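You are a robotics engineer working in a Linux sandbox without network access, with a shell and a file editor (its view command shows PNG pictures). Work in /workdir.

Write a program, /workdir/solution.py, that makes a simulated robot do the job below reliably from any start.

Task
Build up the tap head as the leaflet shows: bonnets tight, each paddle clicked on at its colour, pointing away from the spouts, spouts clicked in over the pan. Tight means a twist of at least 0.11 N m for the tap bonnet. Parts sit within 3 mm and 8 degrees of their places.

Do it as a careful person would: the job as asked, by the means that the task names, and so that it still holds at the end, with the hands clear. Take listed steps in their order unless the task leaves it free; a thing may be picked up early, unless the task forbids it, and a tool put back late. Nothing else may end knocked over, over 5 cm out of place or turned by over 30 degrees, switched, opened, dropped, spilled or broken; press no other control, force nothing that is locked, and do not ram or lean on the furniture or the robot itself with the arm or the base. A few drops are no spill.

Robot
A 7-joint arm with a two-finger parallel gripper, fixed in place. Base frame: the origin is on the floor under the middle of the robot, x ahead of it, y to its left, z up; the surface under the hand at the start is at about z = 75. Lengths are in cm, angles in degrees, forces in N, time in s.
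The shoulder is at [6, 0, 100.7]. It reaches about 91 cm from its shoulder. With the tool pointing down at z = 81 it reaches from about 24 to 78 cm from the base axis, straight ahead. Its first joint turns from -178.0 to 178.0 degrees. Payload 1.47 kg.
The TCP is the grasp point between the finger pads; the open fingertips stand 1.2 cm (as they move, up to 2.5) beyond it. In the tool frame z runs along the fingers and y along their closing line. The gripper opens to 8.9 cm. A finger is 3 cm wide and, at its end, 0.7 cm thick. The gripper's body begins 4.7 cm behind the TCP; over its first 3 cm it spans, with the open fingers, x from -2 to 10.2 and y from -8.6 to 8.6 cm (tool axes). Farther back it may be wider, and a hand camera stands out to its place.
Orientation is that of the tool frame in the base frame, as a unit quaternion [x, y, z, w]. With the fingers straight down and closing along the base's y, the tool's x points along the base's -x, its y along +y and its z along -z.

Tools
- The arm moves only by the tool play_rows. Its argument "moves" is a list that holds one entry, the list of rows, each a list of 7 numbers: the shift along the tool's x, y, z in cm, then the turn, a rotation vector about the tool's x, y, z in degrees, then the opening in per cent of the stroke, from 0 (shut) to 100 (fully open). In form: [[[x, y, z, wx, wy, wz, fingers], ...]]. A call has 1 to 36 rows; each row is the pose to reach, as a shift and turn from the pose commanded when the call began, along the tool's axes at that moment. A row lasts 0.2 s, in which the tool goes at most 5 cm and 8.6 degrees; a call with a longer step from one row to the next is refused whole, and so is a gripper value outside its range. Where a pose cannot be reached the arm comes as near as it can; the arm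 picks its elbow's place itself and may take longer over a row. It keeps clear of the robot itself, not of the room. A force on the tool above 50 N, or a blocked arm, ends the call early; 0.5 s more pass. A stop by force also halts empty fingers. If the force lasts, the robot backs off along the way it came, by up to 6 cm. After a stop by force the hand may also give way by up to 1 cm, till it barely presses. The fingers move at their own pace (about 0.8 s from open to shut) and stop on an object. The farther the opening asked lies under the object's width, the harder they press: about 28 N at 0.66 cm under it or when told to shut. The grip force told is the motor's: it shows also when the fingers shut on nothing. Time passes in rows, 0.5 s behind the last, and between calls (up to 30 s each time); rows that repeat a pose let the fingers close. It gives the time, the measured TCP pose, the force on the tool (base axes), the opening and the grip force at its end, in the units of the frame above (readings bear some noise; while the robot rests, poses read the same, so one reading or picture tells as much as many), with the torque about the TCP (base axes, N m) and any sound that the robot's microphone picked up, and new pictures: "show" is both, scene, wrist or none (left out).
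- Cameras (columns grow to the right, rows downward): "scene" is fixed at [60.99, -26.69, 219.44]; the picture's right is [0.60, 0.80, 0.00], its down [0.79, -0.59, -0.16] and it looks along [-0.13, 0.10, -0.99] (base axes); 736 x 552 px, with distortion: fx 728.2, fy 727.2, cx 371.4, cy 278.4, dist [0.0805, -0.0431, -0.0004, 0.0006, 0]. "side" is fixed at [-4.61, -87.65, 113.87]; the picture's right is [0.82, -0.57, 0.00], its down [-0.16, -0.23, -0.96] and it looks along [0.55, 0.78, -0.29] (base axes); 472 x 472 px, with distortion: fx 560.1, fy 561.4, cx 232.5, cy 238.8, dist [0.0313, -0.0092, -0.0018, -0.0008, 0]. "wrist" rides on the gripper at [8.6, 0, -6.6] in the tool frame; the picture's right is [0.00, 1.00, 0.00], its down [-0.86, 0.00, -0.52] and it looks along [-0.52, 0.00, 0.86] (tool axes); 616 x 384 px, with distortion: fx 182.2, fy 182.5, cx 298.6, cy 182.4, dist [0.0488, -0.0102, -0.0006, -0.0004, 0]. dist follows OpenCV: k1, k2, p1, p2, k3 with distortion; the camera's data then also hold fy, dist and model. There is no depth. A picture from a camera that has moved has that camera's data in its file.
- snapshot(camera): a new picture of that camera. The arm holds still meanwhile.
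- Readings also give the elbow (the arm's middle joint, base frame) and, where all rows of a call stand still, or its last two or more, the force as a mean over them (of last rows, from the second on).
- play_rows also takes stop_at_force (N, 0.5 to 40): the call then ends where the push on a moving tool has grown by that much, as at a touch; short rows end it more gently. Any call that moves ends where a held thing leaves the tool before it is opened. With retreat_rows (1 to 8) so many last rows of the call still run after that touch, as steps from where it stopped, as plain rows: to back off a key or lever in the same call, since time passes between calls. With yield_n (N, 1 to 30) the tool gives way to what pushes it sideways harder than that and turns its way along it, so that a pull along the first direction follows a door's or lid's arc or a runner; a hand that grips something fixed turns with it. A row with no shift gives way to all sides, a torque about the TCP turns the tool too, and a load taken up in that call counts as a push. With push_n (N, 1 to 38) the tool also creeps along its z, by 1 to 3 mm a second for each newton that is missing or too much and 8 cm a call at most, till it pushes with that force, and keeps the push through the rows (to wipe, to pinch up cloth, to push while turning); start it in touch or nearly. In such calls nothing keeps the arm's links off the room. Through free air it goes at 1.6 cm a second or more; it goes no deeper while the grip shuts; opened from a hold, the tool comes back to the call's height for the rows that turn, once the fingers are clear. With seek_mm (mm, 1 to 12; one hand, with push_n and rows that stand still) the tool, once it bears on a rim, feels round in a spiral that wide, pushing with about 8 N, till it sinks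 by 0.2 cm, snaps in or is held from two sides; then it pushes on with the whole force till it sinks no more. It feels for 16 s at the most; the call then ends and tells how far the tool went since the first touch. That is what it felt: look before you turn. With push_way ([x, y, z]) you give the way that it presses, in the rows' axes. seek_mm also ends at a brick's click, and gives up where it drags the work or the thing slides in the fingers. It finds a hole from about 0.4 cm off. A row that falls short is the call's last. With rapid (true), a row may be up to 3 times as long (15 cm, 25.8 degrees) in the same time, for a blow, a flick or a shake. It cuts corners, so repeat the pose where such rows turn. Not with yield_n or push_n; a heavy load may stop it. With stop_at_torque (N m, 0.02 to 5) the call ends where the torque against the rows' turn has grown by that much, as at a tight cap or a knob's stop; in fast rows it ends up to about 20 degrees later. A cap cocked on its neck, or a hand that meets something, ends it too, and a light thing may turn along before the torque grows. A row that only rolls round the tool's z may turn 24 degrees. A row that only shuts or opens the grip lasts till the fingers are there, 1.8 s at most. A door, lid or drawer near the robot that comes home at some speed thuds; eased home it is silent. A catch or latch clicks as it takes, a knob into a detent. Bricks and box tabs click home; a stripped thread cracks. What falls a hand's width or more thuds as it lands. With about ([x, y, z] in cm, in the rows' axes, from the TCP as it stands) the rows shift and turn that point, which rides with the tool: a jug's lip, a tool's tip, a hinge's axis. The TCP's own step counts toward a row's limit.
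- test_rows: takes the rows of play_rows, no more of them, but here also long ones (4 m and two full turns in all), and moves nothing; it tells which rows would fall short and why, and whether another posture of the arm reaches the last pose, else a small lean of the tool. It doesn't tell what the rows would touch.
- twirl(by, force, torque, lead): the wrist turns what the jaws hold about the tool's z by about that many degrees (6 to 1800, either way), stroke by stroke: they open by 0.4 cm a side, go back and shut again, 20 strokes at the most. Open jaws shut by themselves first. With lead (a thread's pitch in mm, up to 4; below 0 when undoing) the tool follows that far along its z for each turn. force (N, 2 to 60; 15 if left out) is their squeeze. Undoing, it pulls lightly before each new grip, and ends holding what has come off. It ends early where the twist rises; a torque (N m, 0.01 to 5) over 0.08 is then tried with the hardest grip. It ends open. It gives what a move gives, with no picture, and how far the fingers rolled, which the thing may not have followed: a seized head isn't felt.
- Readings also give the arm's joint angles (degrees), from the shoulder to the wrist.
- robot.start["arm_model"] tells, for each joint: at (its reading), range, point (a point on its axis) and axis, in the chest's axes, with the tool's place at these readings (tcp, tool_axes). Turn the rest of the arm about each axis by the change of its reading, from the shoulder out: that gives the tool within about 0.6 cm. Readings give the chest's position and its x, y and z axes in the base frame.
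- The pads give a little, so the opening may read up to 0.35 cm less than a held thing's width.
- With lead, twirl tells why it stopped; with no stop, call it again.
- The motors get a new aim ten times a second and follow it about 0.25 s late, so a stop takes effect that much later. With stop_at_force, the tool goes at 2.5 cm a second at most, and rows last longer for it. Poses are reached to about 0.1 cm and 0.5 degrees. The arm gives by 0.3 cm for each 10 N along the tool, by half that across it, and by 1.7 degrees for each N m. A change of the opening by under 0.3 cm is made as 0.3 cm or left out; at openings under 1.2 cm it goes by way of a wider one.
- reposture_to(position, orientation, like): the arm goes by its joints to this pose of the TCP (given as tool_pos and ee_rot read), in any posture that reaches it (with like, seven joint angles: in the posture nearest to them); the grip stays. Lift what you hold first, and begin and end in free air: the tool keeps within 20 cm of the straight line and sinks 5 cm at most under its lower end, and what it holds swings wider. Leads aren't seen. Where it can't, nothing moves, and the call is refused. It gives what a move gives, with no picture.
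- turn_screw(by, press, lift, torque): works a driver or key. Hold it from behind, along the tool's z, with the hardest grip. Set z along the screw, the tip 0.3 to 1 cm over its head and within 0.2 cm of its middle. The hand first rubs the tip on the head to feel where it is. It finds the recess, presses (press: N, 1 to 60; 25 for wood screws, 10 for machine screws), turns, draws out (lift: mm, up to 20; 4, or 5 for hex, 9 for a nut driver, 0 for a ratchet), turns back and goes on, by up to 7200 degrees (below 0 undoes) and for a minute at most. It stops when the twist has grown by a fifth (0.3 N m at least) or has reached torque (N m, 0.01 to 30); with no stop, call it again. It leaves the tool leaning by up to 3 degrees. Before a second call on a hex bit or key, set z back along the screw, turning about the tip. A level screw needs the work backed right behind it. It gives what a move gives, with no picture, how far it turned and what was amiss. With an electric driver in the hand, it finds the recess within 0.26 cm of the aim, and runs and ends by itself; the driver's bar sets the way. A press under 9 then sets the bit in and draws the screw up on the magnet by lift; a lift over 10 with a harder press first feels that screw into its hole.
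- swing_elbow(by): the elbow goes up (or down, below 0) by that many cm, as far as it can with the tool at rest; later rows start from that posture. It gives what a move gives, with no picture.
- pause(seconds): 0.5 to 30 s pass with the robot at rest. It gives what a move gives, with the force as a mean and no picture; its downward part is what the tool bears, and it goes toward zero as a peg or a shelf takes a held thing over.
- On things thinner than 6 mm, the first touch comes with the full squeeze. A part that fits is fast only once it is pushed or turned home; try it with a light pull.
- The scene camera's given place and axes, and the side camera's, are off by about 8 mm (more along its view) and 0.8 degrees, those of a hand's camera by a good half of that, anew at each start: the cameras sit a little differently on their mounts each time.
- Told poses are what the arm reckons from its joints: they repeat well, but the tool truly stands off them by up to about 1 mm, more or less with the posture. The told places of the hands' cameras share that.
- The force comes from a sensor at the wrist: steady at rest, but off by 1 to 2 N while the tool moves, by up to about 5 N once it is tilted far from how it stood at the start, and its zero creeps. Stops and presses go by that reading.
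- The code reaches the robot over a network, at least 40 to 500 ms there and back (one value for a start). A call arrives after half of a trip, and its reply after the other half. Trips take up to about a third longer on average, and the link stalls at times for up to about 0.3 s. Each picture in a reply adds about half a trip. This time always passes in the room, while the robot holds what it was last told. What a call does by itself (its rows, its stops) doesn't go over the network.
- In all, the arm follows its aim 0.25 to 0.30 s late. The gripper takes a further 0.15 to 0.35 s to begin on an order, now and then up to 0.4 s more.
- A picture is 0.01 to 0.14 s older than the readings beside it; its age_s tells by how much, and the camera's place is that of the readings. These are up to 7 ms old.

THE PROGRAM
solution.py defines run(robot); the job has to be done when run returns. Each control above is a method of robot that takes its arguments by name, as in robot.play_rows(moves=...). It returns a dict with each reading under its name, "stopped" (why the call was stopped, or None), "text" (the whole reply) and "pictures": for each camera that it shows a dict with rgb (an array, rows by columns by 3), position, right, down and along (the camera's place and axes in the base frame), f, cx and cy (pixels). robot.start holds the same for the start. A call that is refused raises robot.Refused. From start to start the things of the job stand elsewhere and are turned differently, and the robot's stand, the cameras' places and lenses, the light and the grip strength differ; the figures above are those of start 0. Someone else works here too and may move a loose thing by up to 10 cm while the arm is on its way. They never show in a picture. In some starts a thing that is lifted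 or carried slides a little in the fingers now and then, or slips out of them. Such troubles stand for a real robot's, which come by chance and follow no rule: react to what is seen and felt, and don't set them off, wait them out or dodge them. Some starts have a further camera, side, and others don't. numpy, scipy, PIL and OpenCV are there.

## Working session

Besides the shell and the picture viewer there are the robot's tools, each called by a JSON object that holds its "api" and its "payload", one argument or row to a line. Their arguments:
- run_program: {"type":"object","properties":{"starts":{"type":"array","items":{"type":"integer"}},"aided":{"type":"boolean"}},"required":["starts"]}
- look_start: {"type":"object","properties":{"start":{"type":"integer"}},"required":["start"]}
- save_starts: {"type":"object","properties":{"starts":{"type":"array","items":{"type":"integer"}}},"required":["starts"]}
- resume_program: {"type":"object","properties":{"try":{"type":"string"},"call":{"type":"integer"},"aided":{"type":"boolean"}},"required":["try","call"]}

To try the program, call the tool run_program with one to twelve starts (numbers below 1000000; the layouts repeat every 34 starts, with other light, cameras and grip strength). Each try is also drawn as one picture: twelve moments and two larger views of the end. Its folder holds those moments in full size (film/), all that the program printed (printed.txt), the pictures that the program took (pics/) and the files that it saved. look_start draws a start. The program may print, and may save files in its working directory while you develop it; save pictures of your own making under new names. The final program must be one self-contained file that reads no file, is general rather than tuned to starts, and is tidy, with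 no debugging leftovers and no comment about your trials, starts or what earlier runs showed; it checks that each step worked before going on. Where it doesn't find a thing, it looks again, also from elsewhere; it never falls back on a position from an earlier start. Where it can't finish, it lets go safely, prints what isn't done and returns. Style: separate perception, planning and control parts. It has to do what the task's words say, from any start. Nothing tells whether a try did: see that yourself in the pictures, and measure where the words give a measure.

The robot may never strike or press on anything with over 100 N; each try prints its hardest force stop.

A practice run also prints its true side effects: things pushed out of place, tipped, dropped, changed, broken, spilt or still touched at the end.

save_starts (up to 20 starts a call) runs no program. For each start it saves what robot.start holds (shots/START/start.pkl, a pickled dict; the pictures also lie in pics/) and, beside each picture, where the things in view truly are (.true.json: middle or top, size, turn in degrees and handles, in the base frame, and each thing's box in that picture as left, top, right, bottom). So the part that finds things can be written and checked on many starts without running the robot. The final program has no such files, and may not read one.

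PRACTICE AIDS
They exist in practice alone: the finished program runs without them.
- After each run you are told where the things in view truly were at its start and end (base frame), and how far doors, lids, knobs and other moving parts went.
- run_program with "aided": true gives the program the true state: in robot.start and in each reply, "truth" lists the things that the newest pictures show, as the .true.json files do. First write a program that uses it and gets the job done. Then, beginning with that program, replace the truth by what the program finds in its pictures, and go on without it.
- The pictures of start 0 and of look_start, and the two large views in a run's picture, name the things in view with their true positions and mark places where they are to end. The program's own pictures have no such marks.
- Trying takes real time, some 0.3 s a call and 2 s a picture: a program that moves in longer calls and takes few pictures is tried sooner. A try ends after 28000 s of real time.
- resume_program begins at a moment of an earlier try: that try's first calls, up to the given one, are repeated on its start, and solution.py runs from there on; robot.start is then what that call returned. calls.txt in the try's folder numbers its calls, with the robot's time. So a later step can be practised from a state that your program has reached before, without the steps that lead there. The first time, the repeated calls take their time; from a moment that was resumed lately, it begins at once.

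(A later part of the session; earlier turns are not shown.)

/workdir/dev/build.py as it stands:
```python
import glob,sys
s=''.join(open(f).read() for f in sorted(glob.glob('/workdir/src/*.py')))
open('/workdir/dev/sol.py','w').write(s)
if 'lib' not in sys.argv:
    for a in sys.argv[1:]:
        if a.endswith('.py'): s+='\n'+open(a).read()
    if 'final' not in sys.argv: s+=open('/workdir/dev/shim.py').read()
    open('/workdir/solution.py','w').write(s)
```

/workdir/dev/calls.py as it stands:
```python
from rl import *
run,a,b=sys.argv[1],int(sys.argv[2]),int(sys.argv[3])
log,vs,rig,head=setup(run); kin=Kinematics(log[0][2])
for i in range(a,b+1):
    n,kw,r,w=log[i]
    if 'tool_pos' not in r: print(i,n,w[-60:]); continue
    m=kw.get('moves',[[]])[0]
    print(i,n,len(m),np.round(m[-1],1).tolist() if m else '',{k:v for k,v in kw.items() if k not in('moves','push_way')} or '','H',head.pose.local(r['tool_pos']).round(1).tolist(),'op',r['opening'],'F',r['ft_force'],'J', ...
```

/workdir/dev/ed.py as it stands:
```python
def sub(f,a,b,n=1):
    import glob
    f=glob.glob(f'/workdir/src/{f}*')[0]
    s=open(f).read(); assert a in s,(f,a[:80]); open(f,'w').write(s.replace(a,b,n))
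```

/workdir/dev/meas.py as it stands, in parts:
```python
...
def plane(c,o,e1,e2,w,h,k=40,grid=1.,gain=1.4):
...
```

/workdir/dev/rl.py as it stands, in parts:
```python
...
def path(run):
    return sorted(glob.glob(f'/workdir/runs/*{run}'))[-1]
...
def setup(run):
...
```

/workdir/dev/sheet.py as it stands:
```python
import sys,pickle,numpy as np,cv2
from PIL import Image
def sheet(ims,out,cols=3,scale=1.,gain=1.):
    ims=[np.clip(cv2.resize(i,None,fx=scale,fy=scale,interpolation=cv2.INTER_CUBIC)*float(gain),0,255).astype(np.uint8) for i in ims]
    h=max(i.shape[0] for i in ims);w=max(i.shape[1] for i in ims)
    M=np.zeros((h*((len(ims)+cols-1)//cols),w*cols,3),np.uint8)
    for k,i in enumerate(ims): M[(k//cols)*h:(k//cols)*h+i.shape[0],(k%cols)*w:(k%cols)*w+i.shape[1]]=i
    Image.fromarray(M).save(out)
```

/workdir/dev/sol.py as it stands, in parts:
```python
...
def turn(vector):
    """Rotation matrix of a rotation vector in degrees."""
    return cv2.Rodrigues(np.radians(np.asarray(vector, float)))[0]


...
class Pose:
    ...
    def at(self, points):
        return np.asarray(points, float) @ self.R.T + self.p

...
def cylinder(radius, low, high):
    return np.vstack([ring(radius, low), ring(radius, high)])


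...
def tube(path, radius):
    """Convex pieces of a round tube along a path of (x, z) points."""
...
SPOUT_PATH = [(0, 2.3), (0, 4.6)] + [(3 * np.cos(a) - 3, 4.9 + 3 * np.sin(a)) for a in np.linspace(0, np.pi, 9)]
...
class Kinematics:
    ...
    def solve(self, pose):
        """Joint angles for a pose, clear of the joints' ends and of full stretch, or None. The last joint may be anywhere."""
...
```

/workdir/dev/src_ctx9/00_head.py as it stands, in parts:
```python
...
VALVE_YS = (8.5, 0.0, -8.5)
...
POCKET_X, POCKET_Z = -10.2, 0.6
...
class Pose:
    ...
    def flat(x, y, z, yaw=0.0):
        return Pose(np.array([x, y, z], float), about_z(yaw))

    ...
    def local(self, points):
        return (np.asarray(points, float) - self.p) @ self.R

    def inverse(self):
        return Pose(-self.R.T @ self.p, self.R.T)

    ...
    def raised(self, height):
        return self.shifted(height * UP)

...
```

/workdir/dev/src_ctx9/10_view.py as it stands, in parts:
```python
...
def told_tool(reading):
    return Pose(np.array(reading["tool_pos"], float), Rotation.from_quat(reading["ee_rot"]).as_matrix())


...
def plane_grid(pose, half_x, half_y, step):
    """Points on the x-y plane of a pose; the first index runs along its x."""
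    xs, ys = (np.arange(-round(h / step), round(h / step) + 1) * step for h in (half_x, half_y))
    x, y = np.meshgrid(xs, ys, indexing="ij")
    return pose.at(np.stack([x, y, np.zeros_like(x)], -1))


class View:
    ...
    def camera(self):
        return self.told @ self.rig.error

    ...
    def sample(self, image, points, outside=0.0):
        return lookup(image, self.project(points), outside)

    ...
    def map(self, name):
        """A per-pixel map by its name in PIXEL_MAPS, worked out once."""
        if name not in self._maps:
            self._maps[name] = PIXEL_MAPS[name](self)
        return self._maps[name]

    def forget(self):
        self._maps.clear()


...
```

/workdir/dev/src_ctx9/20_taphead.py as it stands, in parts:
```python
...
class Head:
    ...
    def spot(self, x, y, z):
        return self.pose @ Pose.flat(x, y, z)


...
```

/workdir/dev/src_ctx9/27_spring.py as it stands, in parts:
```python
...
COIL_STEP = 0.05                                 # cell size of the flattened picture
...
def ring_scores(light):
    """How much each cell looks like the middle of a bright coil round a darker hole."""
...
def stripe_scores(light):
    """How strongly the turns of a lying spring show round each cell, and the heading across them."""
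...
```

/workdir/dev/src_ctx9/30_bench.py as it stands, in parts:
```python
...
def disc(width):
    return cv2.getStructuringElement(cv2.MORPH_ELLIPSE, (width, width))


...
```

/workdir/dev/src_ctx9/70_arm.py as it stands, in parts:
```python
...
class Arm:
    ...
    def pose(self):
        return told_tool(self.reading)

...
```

View /workdir/v/a.png

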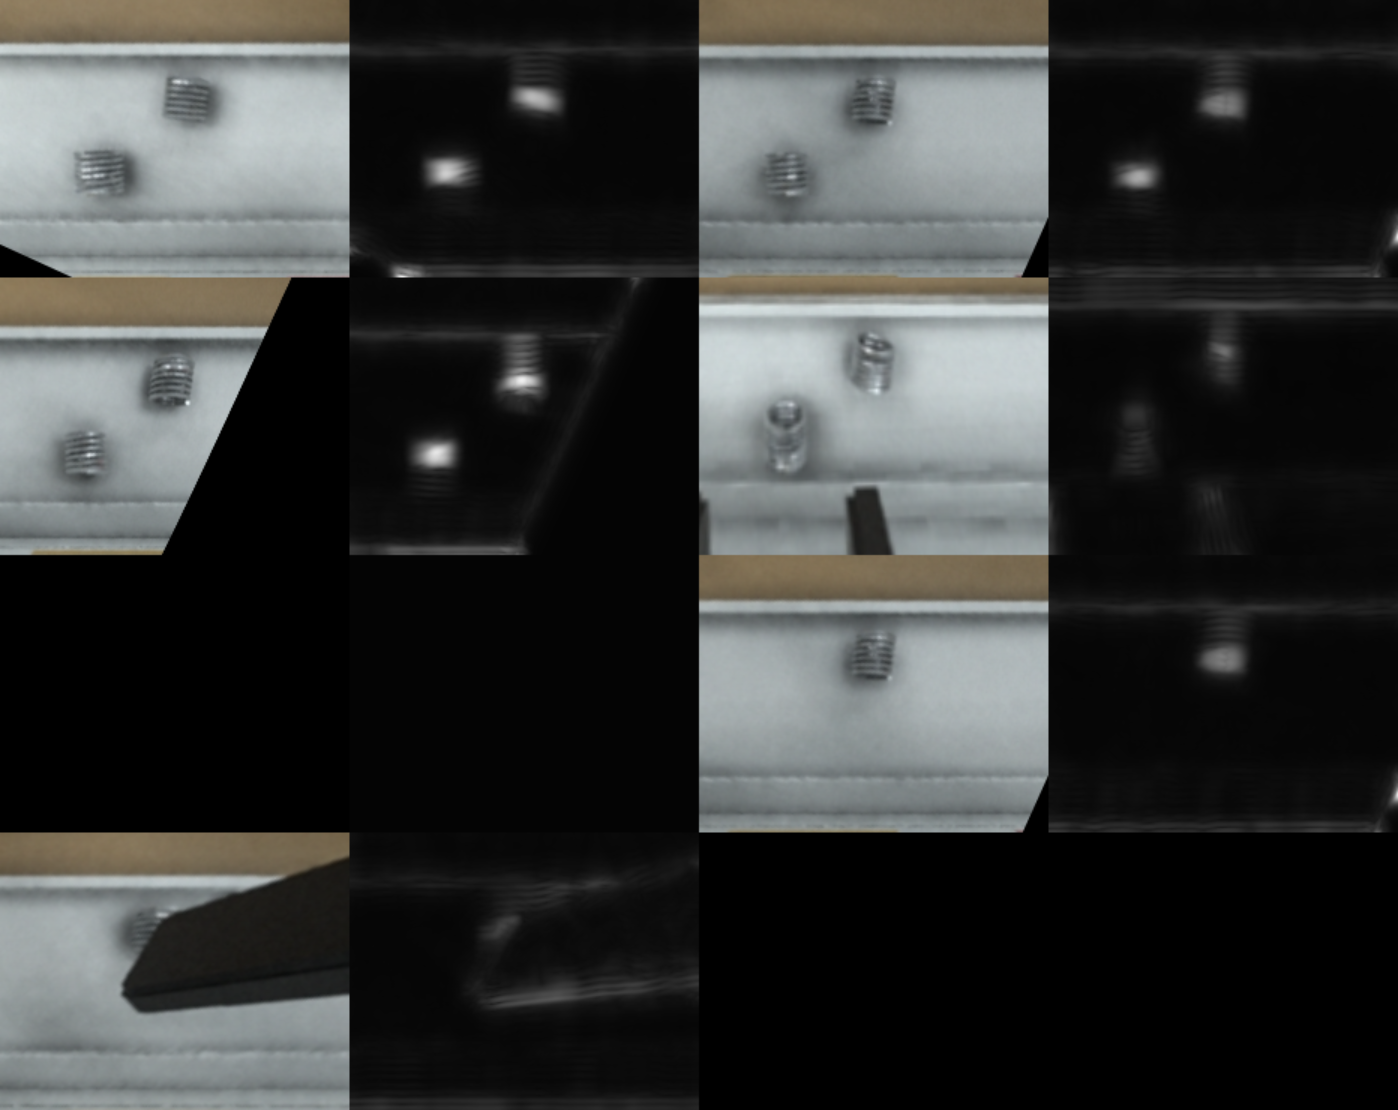

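```bash
cd /workdir && cat > /tmp/s2.py <<'E'
from rl import *
import os
from multiprocessing import Pool
def one(d):
    run=d.split('/')[-1]
    try: log,vs,rig,head=setup(run)
    except Exception as e: return []
    out=[]
    for v in vs:
        if not v.truth: continue
        pocket='clear_pocket>search_springs' in v.where
        if not (pocket or 'search_springs' in v.where or ('inspect' in v.where and ('seat_spring' in v.where or 'clear_pocket' in v.where))): continue
        T=[t for t in v.truth if 'spring' in t['name'] and 'holder' not in t['name']]
        area=Pose.flat(*v.camera.p[:2],75.6 if 'pocket' in v.where else 75,head.pose.yaw)
        if pocket:
            y=min(VALVE_YS,key=lambda y:abs(head.pose.local(v.camera.p)[1]-y)); area=head.spot(POCKET_X,y,POCKET_Z)
        points = plane_grid(area.raised(1.4), 4.6, 5.8, COIL_STEP)
        light = np.log(v.sample(v.map("light"), points) + 0.15 * v.map("level"))
        shown = cv2.erode(v.sample(v.map("open"), points), disc(15), borderValue=0) > 0.99
        st,h=stripe_scores(light); rg=ring_scores(light)
        for name,sc,least in (('stripe',st,.3),('ring',rg,.3)):
            pk=(sc==cv2.dilate(sc,disc(25)))&(sc>least)&shown
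            for c in map(tuple,np.argwhere(pk)):
                p=points[c]; t=min(T,key=lambda t:np.linalg.norm(p[:2]-t['centre'][:2]),default=None)
                dist=np.linalg.norm(p[:2]-t['centre'][:2]) if t else 9
                out.append((run,v.i,pocket,name,float(sc[c]),dist,bool(t and t['tilt']>45),head.pose.local(p).round(1).tolist(),float(st[c]),float(rg[c])))
        v.forget()
    return out
if __name__=='__main__':
    ds=[d for d in sorted(glob.glob('/workdir/runs/02[0-8]_start*')) if os.path.exists(d+'/log.pkl') and d.split('/')[-1][:3] in('020','023','027','028')]
    R=sum(Pool(4).map(one,ds),[]); pickle.dump(R,open('/tmp/s2.pkl','wb'))
    for pocket in (True,False):
        for name in ('stripe','ring'):
            S=[r for r in R if r[2]==pocket and r[3]==name]
            f=lambda L: np.round(sorted(r[4] for r in L),2).tolist()
            print('pocket' if pocket else 'other',name)
            print('  lying',f([r for r in S if r[5]<.7 and r[6]])[::1 if name=='stripe' else -1][:14])
            print('  standing',f([r for r in S if r[5]<.7 and not r[6]])[::-1 if name=='stripe' else 1][:14])
            print('  near',f([r for r in S if .7<=r[5]<1.6])[::-1][:8])
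            print('  false',[(round(r[4],2),r[0][-3:],r[1],r[7][:2]) for r in sorted(S,key=lambda r:-r[4]) if r[5]>=1.6][:9])
E
time dev/py /tmp/s2.py
```

```text
pocket stripe
  lying [0.73, 0.74, 0.87, 0.99, 1.01]
  standing [0.31]
  near [0.48, 0.34]
  false [(0.49, '184', 113, [-14.0, -5.0]), (0.44, '192', 45, [-10.4, -12.5]), (0.44, '163', 90, [-8.2, -12.4]), (0.43, '187', 44, [-12.5, -12.5]), (0.43, '187', 40, [-9.6, 12.5]), (0.41, '163', 90, [-7.0, -12.4]), (0.41, '187', 44, [-10.7, -12.6]), (0.41, '192', 45, [-11.6, -12.5]), (0.41, '188', 40, [-9.6, 12.5])]
pocket ring
  lying [0.39, 0.36, 0.32]
  standing [0.67, 0.69, 0.74, 0.78, 0.8, 0.8]
  near [0.55, 0.5, 0.45, 0.42, 0.41, 0.38, 0.38, 0.33]
  false [(0.55, '163', 86, [-13.8, 12.0]), (0.54, '163', 71, [-13.8, 12.0]), (0.53, '163', 41, [-13.9, 11.9]), (0.49, '189', 41, [-12.6, 11.6]), (0.47, '191', 40, [-12.7, 11.4]), (0.47, '181', 40, [-12.6, 11.5]), (0.47, '184', 93, [-13.8, -4.0]), (0.45, '182', 40, [-12.6, 11.5]), (0.45, '192', 40, [-12.7, 11.6])]
other stripe
  lying [0.31, 1.36, 1.41, 1.56, 1.91, 2.05, 2.21]
  standing [0.69, 0.58, 0.57, 0.56, 0.55, 0.48, 0.46, 0.46, 0.44, 0.43, 0.43, 0.42, 0.41, 0.41]
  near [0.73, 0.53, 0.49, 0.49, 0.48, 0.47, 0.32, 0.31]
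  false [(0.59, '163', 238, [-31.0, 20.6]), (0.58, '181', 175, [-13.5, 7.2]), (0.58, '179', 218, [-13.3, 9.5]), (0.57, '145', 190, [-13.4, 8.6]), (0.55, '181', 135, [-16.7, 42.1]), (0.51, '190', 46, [-13.2, -2.3]), (0.49, '190', 46, [-13.2, -0.3]), (0.47, '163', 43, [-13.1, 2.7]), (0.46, '193', 187, [13.5, 20.7])]
other ring
  lying [0.95, 0.81, 0.48, 0.47, 0.45, 0.44, 0.44, 0.42, 0.41, 0.4, 0.37]
  standing [0.65, 0.69, 0.75, 0.76, 0.79, 0.79, 0.79, 0.8, 0.81, 0.81, 0.82, 0.83, 0.83, 0.84]
  near [0.43, 0.33, 0.32, 0.32, 0.32, 0.32, 0.31]
  false [(0.59, '163', 73, [-13.9, 12.0]), (0.58, '181', 135, [-16.7, 42.1]), (0.58, '182', 305, [16.2, 21.0]), (0.55, '185', 249, [-12.7, 12.0]), (0.55, '163', 238, [-31.2, 21.7]), (0.53, '162', 162, [-0.5, 35.7]), (0.53, '181', 135, [-15.0, 41.0]), (0.48, '163', 73, [-12.4, 15.4]), (0.45, '178', 350, [-7.7, 12.1])]
real	0m28.333s
user	0m53.065s
sys	0m2.424s
```

```bash
cd /workdir && sed -n 14,80p runs/028_start191/out.txt | grep -v ends | cut -c1-150; dev/py dev/calls.py 028_start191 78 92 | cut -c1-200
```

```text
[84]   down True 1.41
[85]   seek [-0.2  -0.66  1.4 ] None
[88]   down True 1.38
[89]   seek [-0.12  0.69  1.37] None
[89] While fitting the pan: the pan does not go in
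[117]   fitted pan 0.38 [-0.18  0.55  0.  ] 0.0
[119]   seen pan 0.63 [-0.08  0.  ] [30.74 28.45 75.02]
[122]   seen pan 0.62 [-0.01 -0.02] [30.73 28.43 75.02]
[124]   took pan 0 5.6 27.7 [ 38.  49.  78.   0.  -0. 226.]
[131]   down True 1.38
[132]   seek [-0.16 -0.1   1.36] None
[135]   down True 1.35
[136]   seek [-0.13 -0.41  1.31] None
[139]   down True 1.31
[140]   seek [-0.19  0.57  1.21] None
[140] While fitting the pan: the pan does not go in
[168]   fitted pan 0.38 [-0.18  0.5   0.  ] 0.0
[170]   seen pan 0.62 [-0.11 -0.01] [30.68 28.4  75.02]
[173]   seen pan 0.61 [0.   0.01] [30.68 28.41 75.02]
[175]   took pan 0 5.6 27.6 [ 38.  49.  78.   0.  -0. 226.]
[182]   down True 1.32
[183]   seek [ 0.14 -0.06  1.09] None
[184]   down True 1.09
[185]   seek [-0.42  0.62  1.01] None
[188]   down True 1.0
[189]   seek [-0.13 -0.28  0.7 ] stopped in row 4: it sank and bears again, or is held from two sides; 
[190]   down True 0.7
[191]   seek [-0.16  0.46  0.7 ] None
[197]   fitted pan 0.51 [0.05 0.18 0.  ] 0.0
[197] While fitting the pan: the pan does not show at its place
[209]   traced pan [45. 11. 77.] -> (array([45.1, 11.4, 77.1]), 3, 0.42) true ([45.3, 11.2, 77.3], 3)
[231]   fitted pan 0.54 [0.05 0.23 0.  ] 0.0
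[233]   seen pan 0.46 [ 0.09 -0.25] [45.17 11.21 76.32]
[236]   seen pan 0.46 [ 0.02 -0.02] [45.19 11.2  76.3 ]
[237] While fitting the pan: the fingers met something beside the pan
[249]   traced pan [45. 11. 77.] -> (array([45.2, 11.2, 77.3]), 4, 0.39) true ([45.3, 11.2, 77.3], 3)
[272]   fitted pan 0.53 [0.05 0.18 0.  ] 0.0
[274]   seen pan 0.45 [-0.   -0.01] [45.22 11.24 76.28]
[277]   seen pan 0.45 [-0.02  0.01] [45.21 11.25 76.27]
[278] While fitting the pan: the fingers met something beside the pan
[289]   traced pan [45. 11. 77.] -> (array([45.2, 11.1, 77.3]), 3, 0.41) true ([45.3, 11.2, 77.3], 3)
[311]   fitted pan 0.52 [0.05 0.18 0.  ] 0.0
[313]   seen pan 0.49 [-0.01 -0.04] [45.22 11.15 76.3 ]
[316]   seen pan 0.48 [0.01 0.01] [45.23 11.16 76.3 ]
[317] While fitting the pan: the fingers met something beside the pan
[328]   traced pan [45. 11. 77.] -> (array([45.2, 11.1, 77.3]), 3, 0.39) true ([45.3, 11.2, 77.3], 3)
[350]   fitted pan 0.53 [0.05 0.18 0.  ] 0.0
[352]   seen pan 0.48 [ 0.   -0.03] [45.24 11.17 76.31]
[355]   seen pan 0.48 [-0.02  0.  ] [45.22 11.17 76.3 ]
78 snapshot run>run>do_all>persist>fit>seat_pan>fetch>carry>look
79 play_rows 2 [0.0, 0.0, -0.0, 0.1, 0.2, 0.1, 48.5]  H [-10.2, 0.1, 8.3] op 5.6 F [-0.2, -0.2, -0.6] J   >persist>fit>seat_pan>insert>move>follow>play>call
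80 play_rows 36 [0.0, 0.0, 5.3, 0.0, 0.0, 0.0, 48.5] {'stop_at_force': 3.0} H [-10.2, 0.1, 5.2] op 5.6 F [-0.4, -0.2, 0.6] J  stopped in row 25: the force on the tool changed by as much  rsist>fit>sea
81 play_rows 4 [0.0, 0.0, 0.0, 0.0, 0.0, 0.0, 48.5] {'push_n': 5, 'seek_mm': 4} H [-10.9, 0.6, 5.2] op 5.6 F [-1.3, -1.5, 4.9] J   do_all>persist>fit>seat_pan>insert>press>play>call
82 play_rows 5 [0.0, -0.0, -3.2, 0.0, 0.0, 0.0, 48.5]  H [-10.8, 0.7, 8.2] op 5.6 F [-0.3, -0.1, -0.8] J   >persist>fit>seat_pan>insert>move>follow>play>call
83 play_rows 2 [-1.2, 0.6, -0.0, -0.2, 0.0, 2.1, 48.5]  H [-10.2, -0.5, 8.1] op 5.6 F [-0.2, -0.1, -0.8] J   >persist>fit>seat_pan>insert>move>follow>play>call
84 play_rows 36 [0.0, 0.0, 5.3, 0.0, 0.0, 0.0, 48.5] {'stop_at_force': 3.0} H [-10.2, -0.5, 5.2] op 5.6 F [-0.3, -0.3, 0.8] J  stopped in row 23: the force on the tool changed by as much  rsist>fit>se
85 play_rows 4 [0.0, 0.0, 0.0, 0.0, 0.0, 0.0, 48.5] {'push_n': 5, 'seek_mm': 4} H [-10.5, -0.7, 5.2] op 5.6 F [0.2, 0.6, 4.1] J   do_all>persist>fit>seat_pan>insert>press>play>call
86 play_rows 5 [0.0, 0.0, -3.2, 0.0, 0.0, 0.0, 48.5]  H [-10.6, -0.7, 8.1] op 5.6 F [-0.1, -0.1, -0.6] J   >persist>fit>seat_pan>insert>move>follow>play>call
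87 play_rows 2 [1.2, 0.4, -0.2, 0.2, 0.3, 1.8, 48.5]  H [-10.2, 0.6, 8.4] op 5.6 F [-0.1, -0.4, -0.5] J   >persist>fit>seat_pan>insert>move>follow>play>call
88 play_rows 36 [0.0, 0.0, 5.3, 0.0, 0.0, 0.0, 48.5] {'stop_at_force': 3.0} H [-10.2, 0.6, 5.1] op 5.6 F [-0.2, -0.2, 0.5] J  stopped in row 25: the force on the tool changed by as much  rsist>fit>sea
89 play_rows 4 [0.0, 0.0, 0.0, 0.0, 0.0, 0.0, 48.5] {'push_n': 5, 'seek_mm': 4} H [-10.4, 0.7, 5.1] op 5.6 F [0.2, 1.4, 4.0] J   do_all>persist>fit>seat_pan>insert>press>play>call
90 play_rows 3 [0.0, 0.0, -3.0, 0.0, 0.0, 0.0, 48.5]  H [-10.5, 0.7, 7.9] op 5.6 F [-0.2, -0.1, -0.6] J   do_all>persist>free_the_hand>rise>follow>play>call
91 play_rows 7 [17.0, -13.8, 1.9, -0.2, -0.2, -3.7, 48.5]  H [-24.8, 17.3, 6.2] op 5.6 F [-0.3, 0.2, -0.6] J   ee_the_hand>set_down>carry>travel>follow>play>call
92 snapshot run>run>do_all>persist>free_the_hand>set_down>carry>look
```

```bash
cd /workdir && dev/py dev/calls.py 028_start191 234 238 | cut -c1-200;dev/py dev/calls.py 028_start191 278 278 | cut -c1-200; cat > /tmp/s.py <<'E'
from rl import *
log,vs,rig,head=setup('028_start191')
for i in (236,237,278):
    r=log[i][2]
    if 'tool_pos' in r: 
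        T=head.pose.inverse()@told_tool(r); print(i,T.p.round(2),T.R.round(2).tolist(),r['moment'],r['ft_force'])
v=[v for v in vs if v.i==236][0]; t=[t for t in v.truth if 'pan' in t['name']][0]; print(head.pose.local(t['centre']).round(2),t)
v2=[v for v in vs if v.i==233][0]
cv2.imwrite('v/a.png',cv2.resize(np.vstack([v2.rgb,v.rgb]).astype(np.uint8),None,fx=1.6,fy=1.6,interpolation=cv2.INTER_CUBIC)[...,::-1])
E
dev/py /tmp/s.py
```

```text
234 play_rows 3 [0.0, 0.0, 0.0, 0.0, 0.0, 0.0, 71.0]  H [-16.9, 0.3, 9.9] op 6.28 F [-0.7, -0.3, -0.5] J   >fit>seat_pan>fetch>take>travel>set_grip>play>call
235 play_rows 16 [6.7, 0.3, 1.1, 15.3, -10.7, -88.3, 71.0]  H [-10.1, -0.0, 10.5] op 6.28 F [-0.5, -0.1, -0.2] J   st>fit>seat_pan>fetch>take>travel>follow>play>call
236 snapshot run>run>do_all>persist>fit>seat_pan>fetch>take>look
237 play_rows 21 [-0.3, 0.1, 6.1, -0.7, 0.3, 0.1, 71.0] {'stop_at_force': 4.0} H [-10.2, 0.0, 5.3] op 6.28 F [-0.5, -0.1, -0.1] J  stopped in row 20: the force on the tool changed by as much  t>fit>se
238 play_rows 3 [0.0, 0.0, 0.0, 0.0, 0.0, 0.0, 79.8]  H [-10.2, 0.0, 5.3] op 7.08 F [-0.5, -0.2, -0.4] J   ll>persist>free_the_hand>let_go>set_grip>play>call
278 play_rows 21 [-0.3, -0.0, 6.1, 0.3, -0.1, -0.1, 71.0] {'stop_at_force': 4.0} H [-10.2, 0.0, 5.2] op 6.28 F [-0.4, 0.3, 0.0] J  stopped in row 21: the force on the tool changed by as much  t>fit>se
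237 [-10.21   0.02   5.31] [[0.0, 1.0, -0.01], [1.0, 0.0, 0.06], [0.06, -0.01, -1.0]] [0.02, -0.1, 0.0] [-0.5, -0.1, -0.1]
278 [-10.23   0.04   5.21] [[-0.0, 1.0, 0.01], [1.0, 0.0, 0.06], [0.06, 0.01, -1.0]] [-0.05, -0.08, 0.0] [-0.4, 0.3, 0.0]
[-10.17   0.18   2.28] {'name': 'drip pan', 'centre': [45.3, 11.2, 77.3], 'size': [24.0, 5.6, 2.0], 'yaw': -90.0, 'tilt': 3, 'foot_top_z': [75.6, 79.0]}
```

View /workdir/v/a.png

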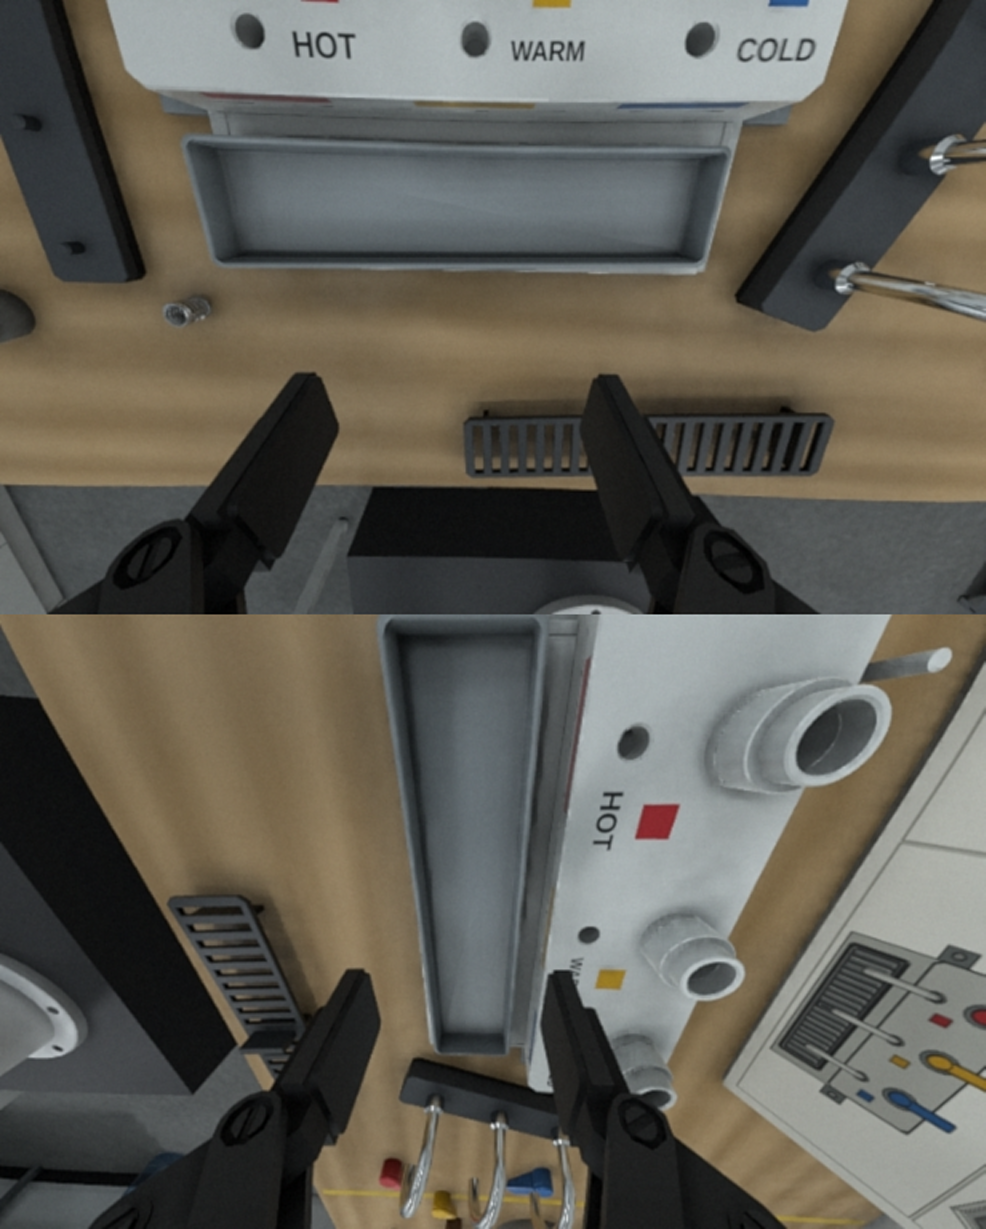

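```bash
cd /workdir && cat > /tmp/e.py <<'E'
from ed import sub
sub('05','''SPOUT_PATH = [(0, 2.3), (0, 4.6)] + [(3 * np.cos(a) - 3, 4.9 + 3 * np.sin(a)) for a in np.linspace(0, np.pi, 9)]
SPOUT_SOLIDS = [cylinder(0.5, 0, 1.7), cylinder(0.8, 1.7, 2.3)] + tube(SPOUT_PATH + [(-6, 4.4)], 0.5)''',
'''def arch_point(angle, radius=3.0):
    """A point of a spout's arch, at an angle from its leg."""
    return radius * np.cos(np.radians(angle)) - 3.0, 0.0, 4.4 + radius * np.sin(np.radians(angle))


ARCH = np.array([arch_point(angle) for angle in np.linspace(0, 180, 9)])
SPOUT_SOLIDS = [cylinder(0.45, 0, 1.3), cylinder(0.8, 1.3, 2.5)] + tube([(0, 0, 2.5), (0, 0, 4.1), *ARCH, (-6, 0, 3.95)], 0.5)''')
sub('05','''along a path of (x, z) points."""''','''along a path in the x-z plane."""''')
sub('05','''turn([0, np.degrees(np.arctan2(dx, dz)), 0]).T + [x, 0, z]
             for (x, z), (dx, dz) in zip(path, along)]''','''turn([0, np.degrees(np.arctan2(dx, dz)), 0]).T + point
             for point, (dx, _, dz) in zip(path, along)]''')
sub('05','(-6.0, 0.0, 6.0), 0.1','(-6.0, 0.0, 6.0), 0.5')
sub('30','''    arch = np.array([[x, 0, z] for x, z in SPOUT_PATH[3:-1]])
''','')
sub('30','pose.at(arch)) for view in seen','pose.at(ARCH[1:-1])) for view in seen')
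E
dev/py /tmp/e.py; python dev/build.py lib; cat > /tmp/s.py <<'E'
from sol import *
S=SPOUT_SOLIDS; P=np.vstack(S); H=ConvexHull(P)
vol=np.array([ConvexHull(s).volume for s in S]); com=(vol[:,None]*np.array([s.mean(0) for s in S])).sum(0)/vol.sum(); print(com.round(2))
for eq,tri in zip(H.equations,H.simplices):
    if eq[1]<-.98:
        A=P[tri]; w=np.linalg.solve(np.vstack([A[:,[0,2]].T,np.ones(3)]),[com[0],com[2],1]) if abs(np.linalg.det(np.vstack([A[:,[0,2]].T,np.ones(3)])))>1e-6 else -np.ones(3)
        if (w>-0.2).all():
            u=-eq[:3]; dip=-np.degrees(np.arcsin(u[0])); roll=np.degrees(np.arctan2(u[1],u[2])); print(A.round(1).tolist(),w.round(2),round(roll,1),round(dip,1),(turn([0,dip,0])@turn([roll,0,0]))[2].round(3),u.round(3))
E
dev/py /tmp/s.py
```

```text
[-1.92 -0.    4.61]
[[-4.1, -0.5, 7.2], [-0.0, -0.8, 2.5], [-5.1, -0.5, 6.5]] [0.43 0.54 0.02] 92.3 -1.5 [ 0.027  0.999 -0.04 ] [ 0.027  0.999 -0.04 ]
[[-4.1, -0.5, 7.2], [-0.0, -0.8, 2.5], [-3.0, -0.5, 7.4]] [ 0.48  0.55 -0.03] 93.1 -0.6 [ 0.011  0.998 -0.054] [ 0.011  0.998 -0.054]
```

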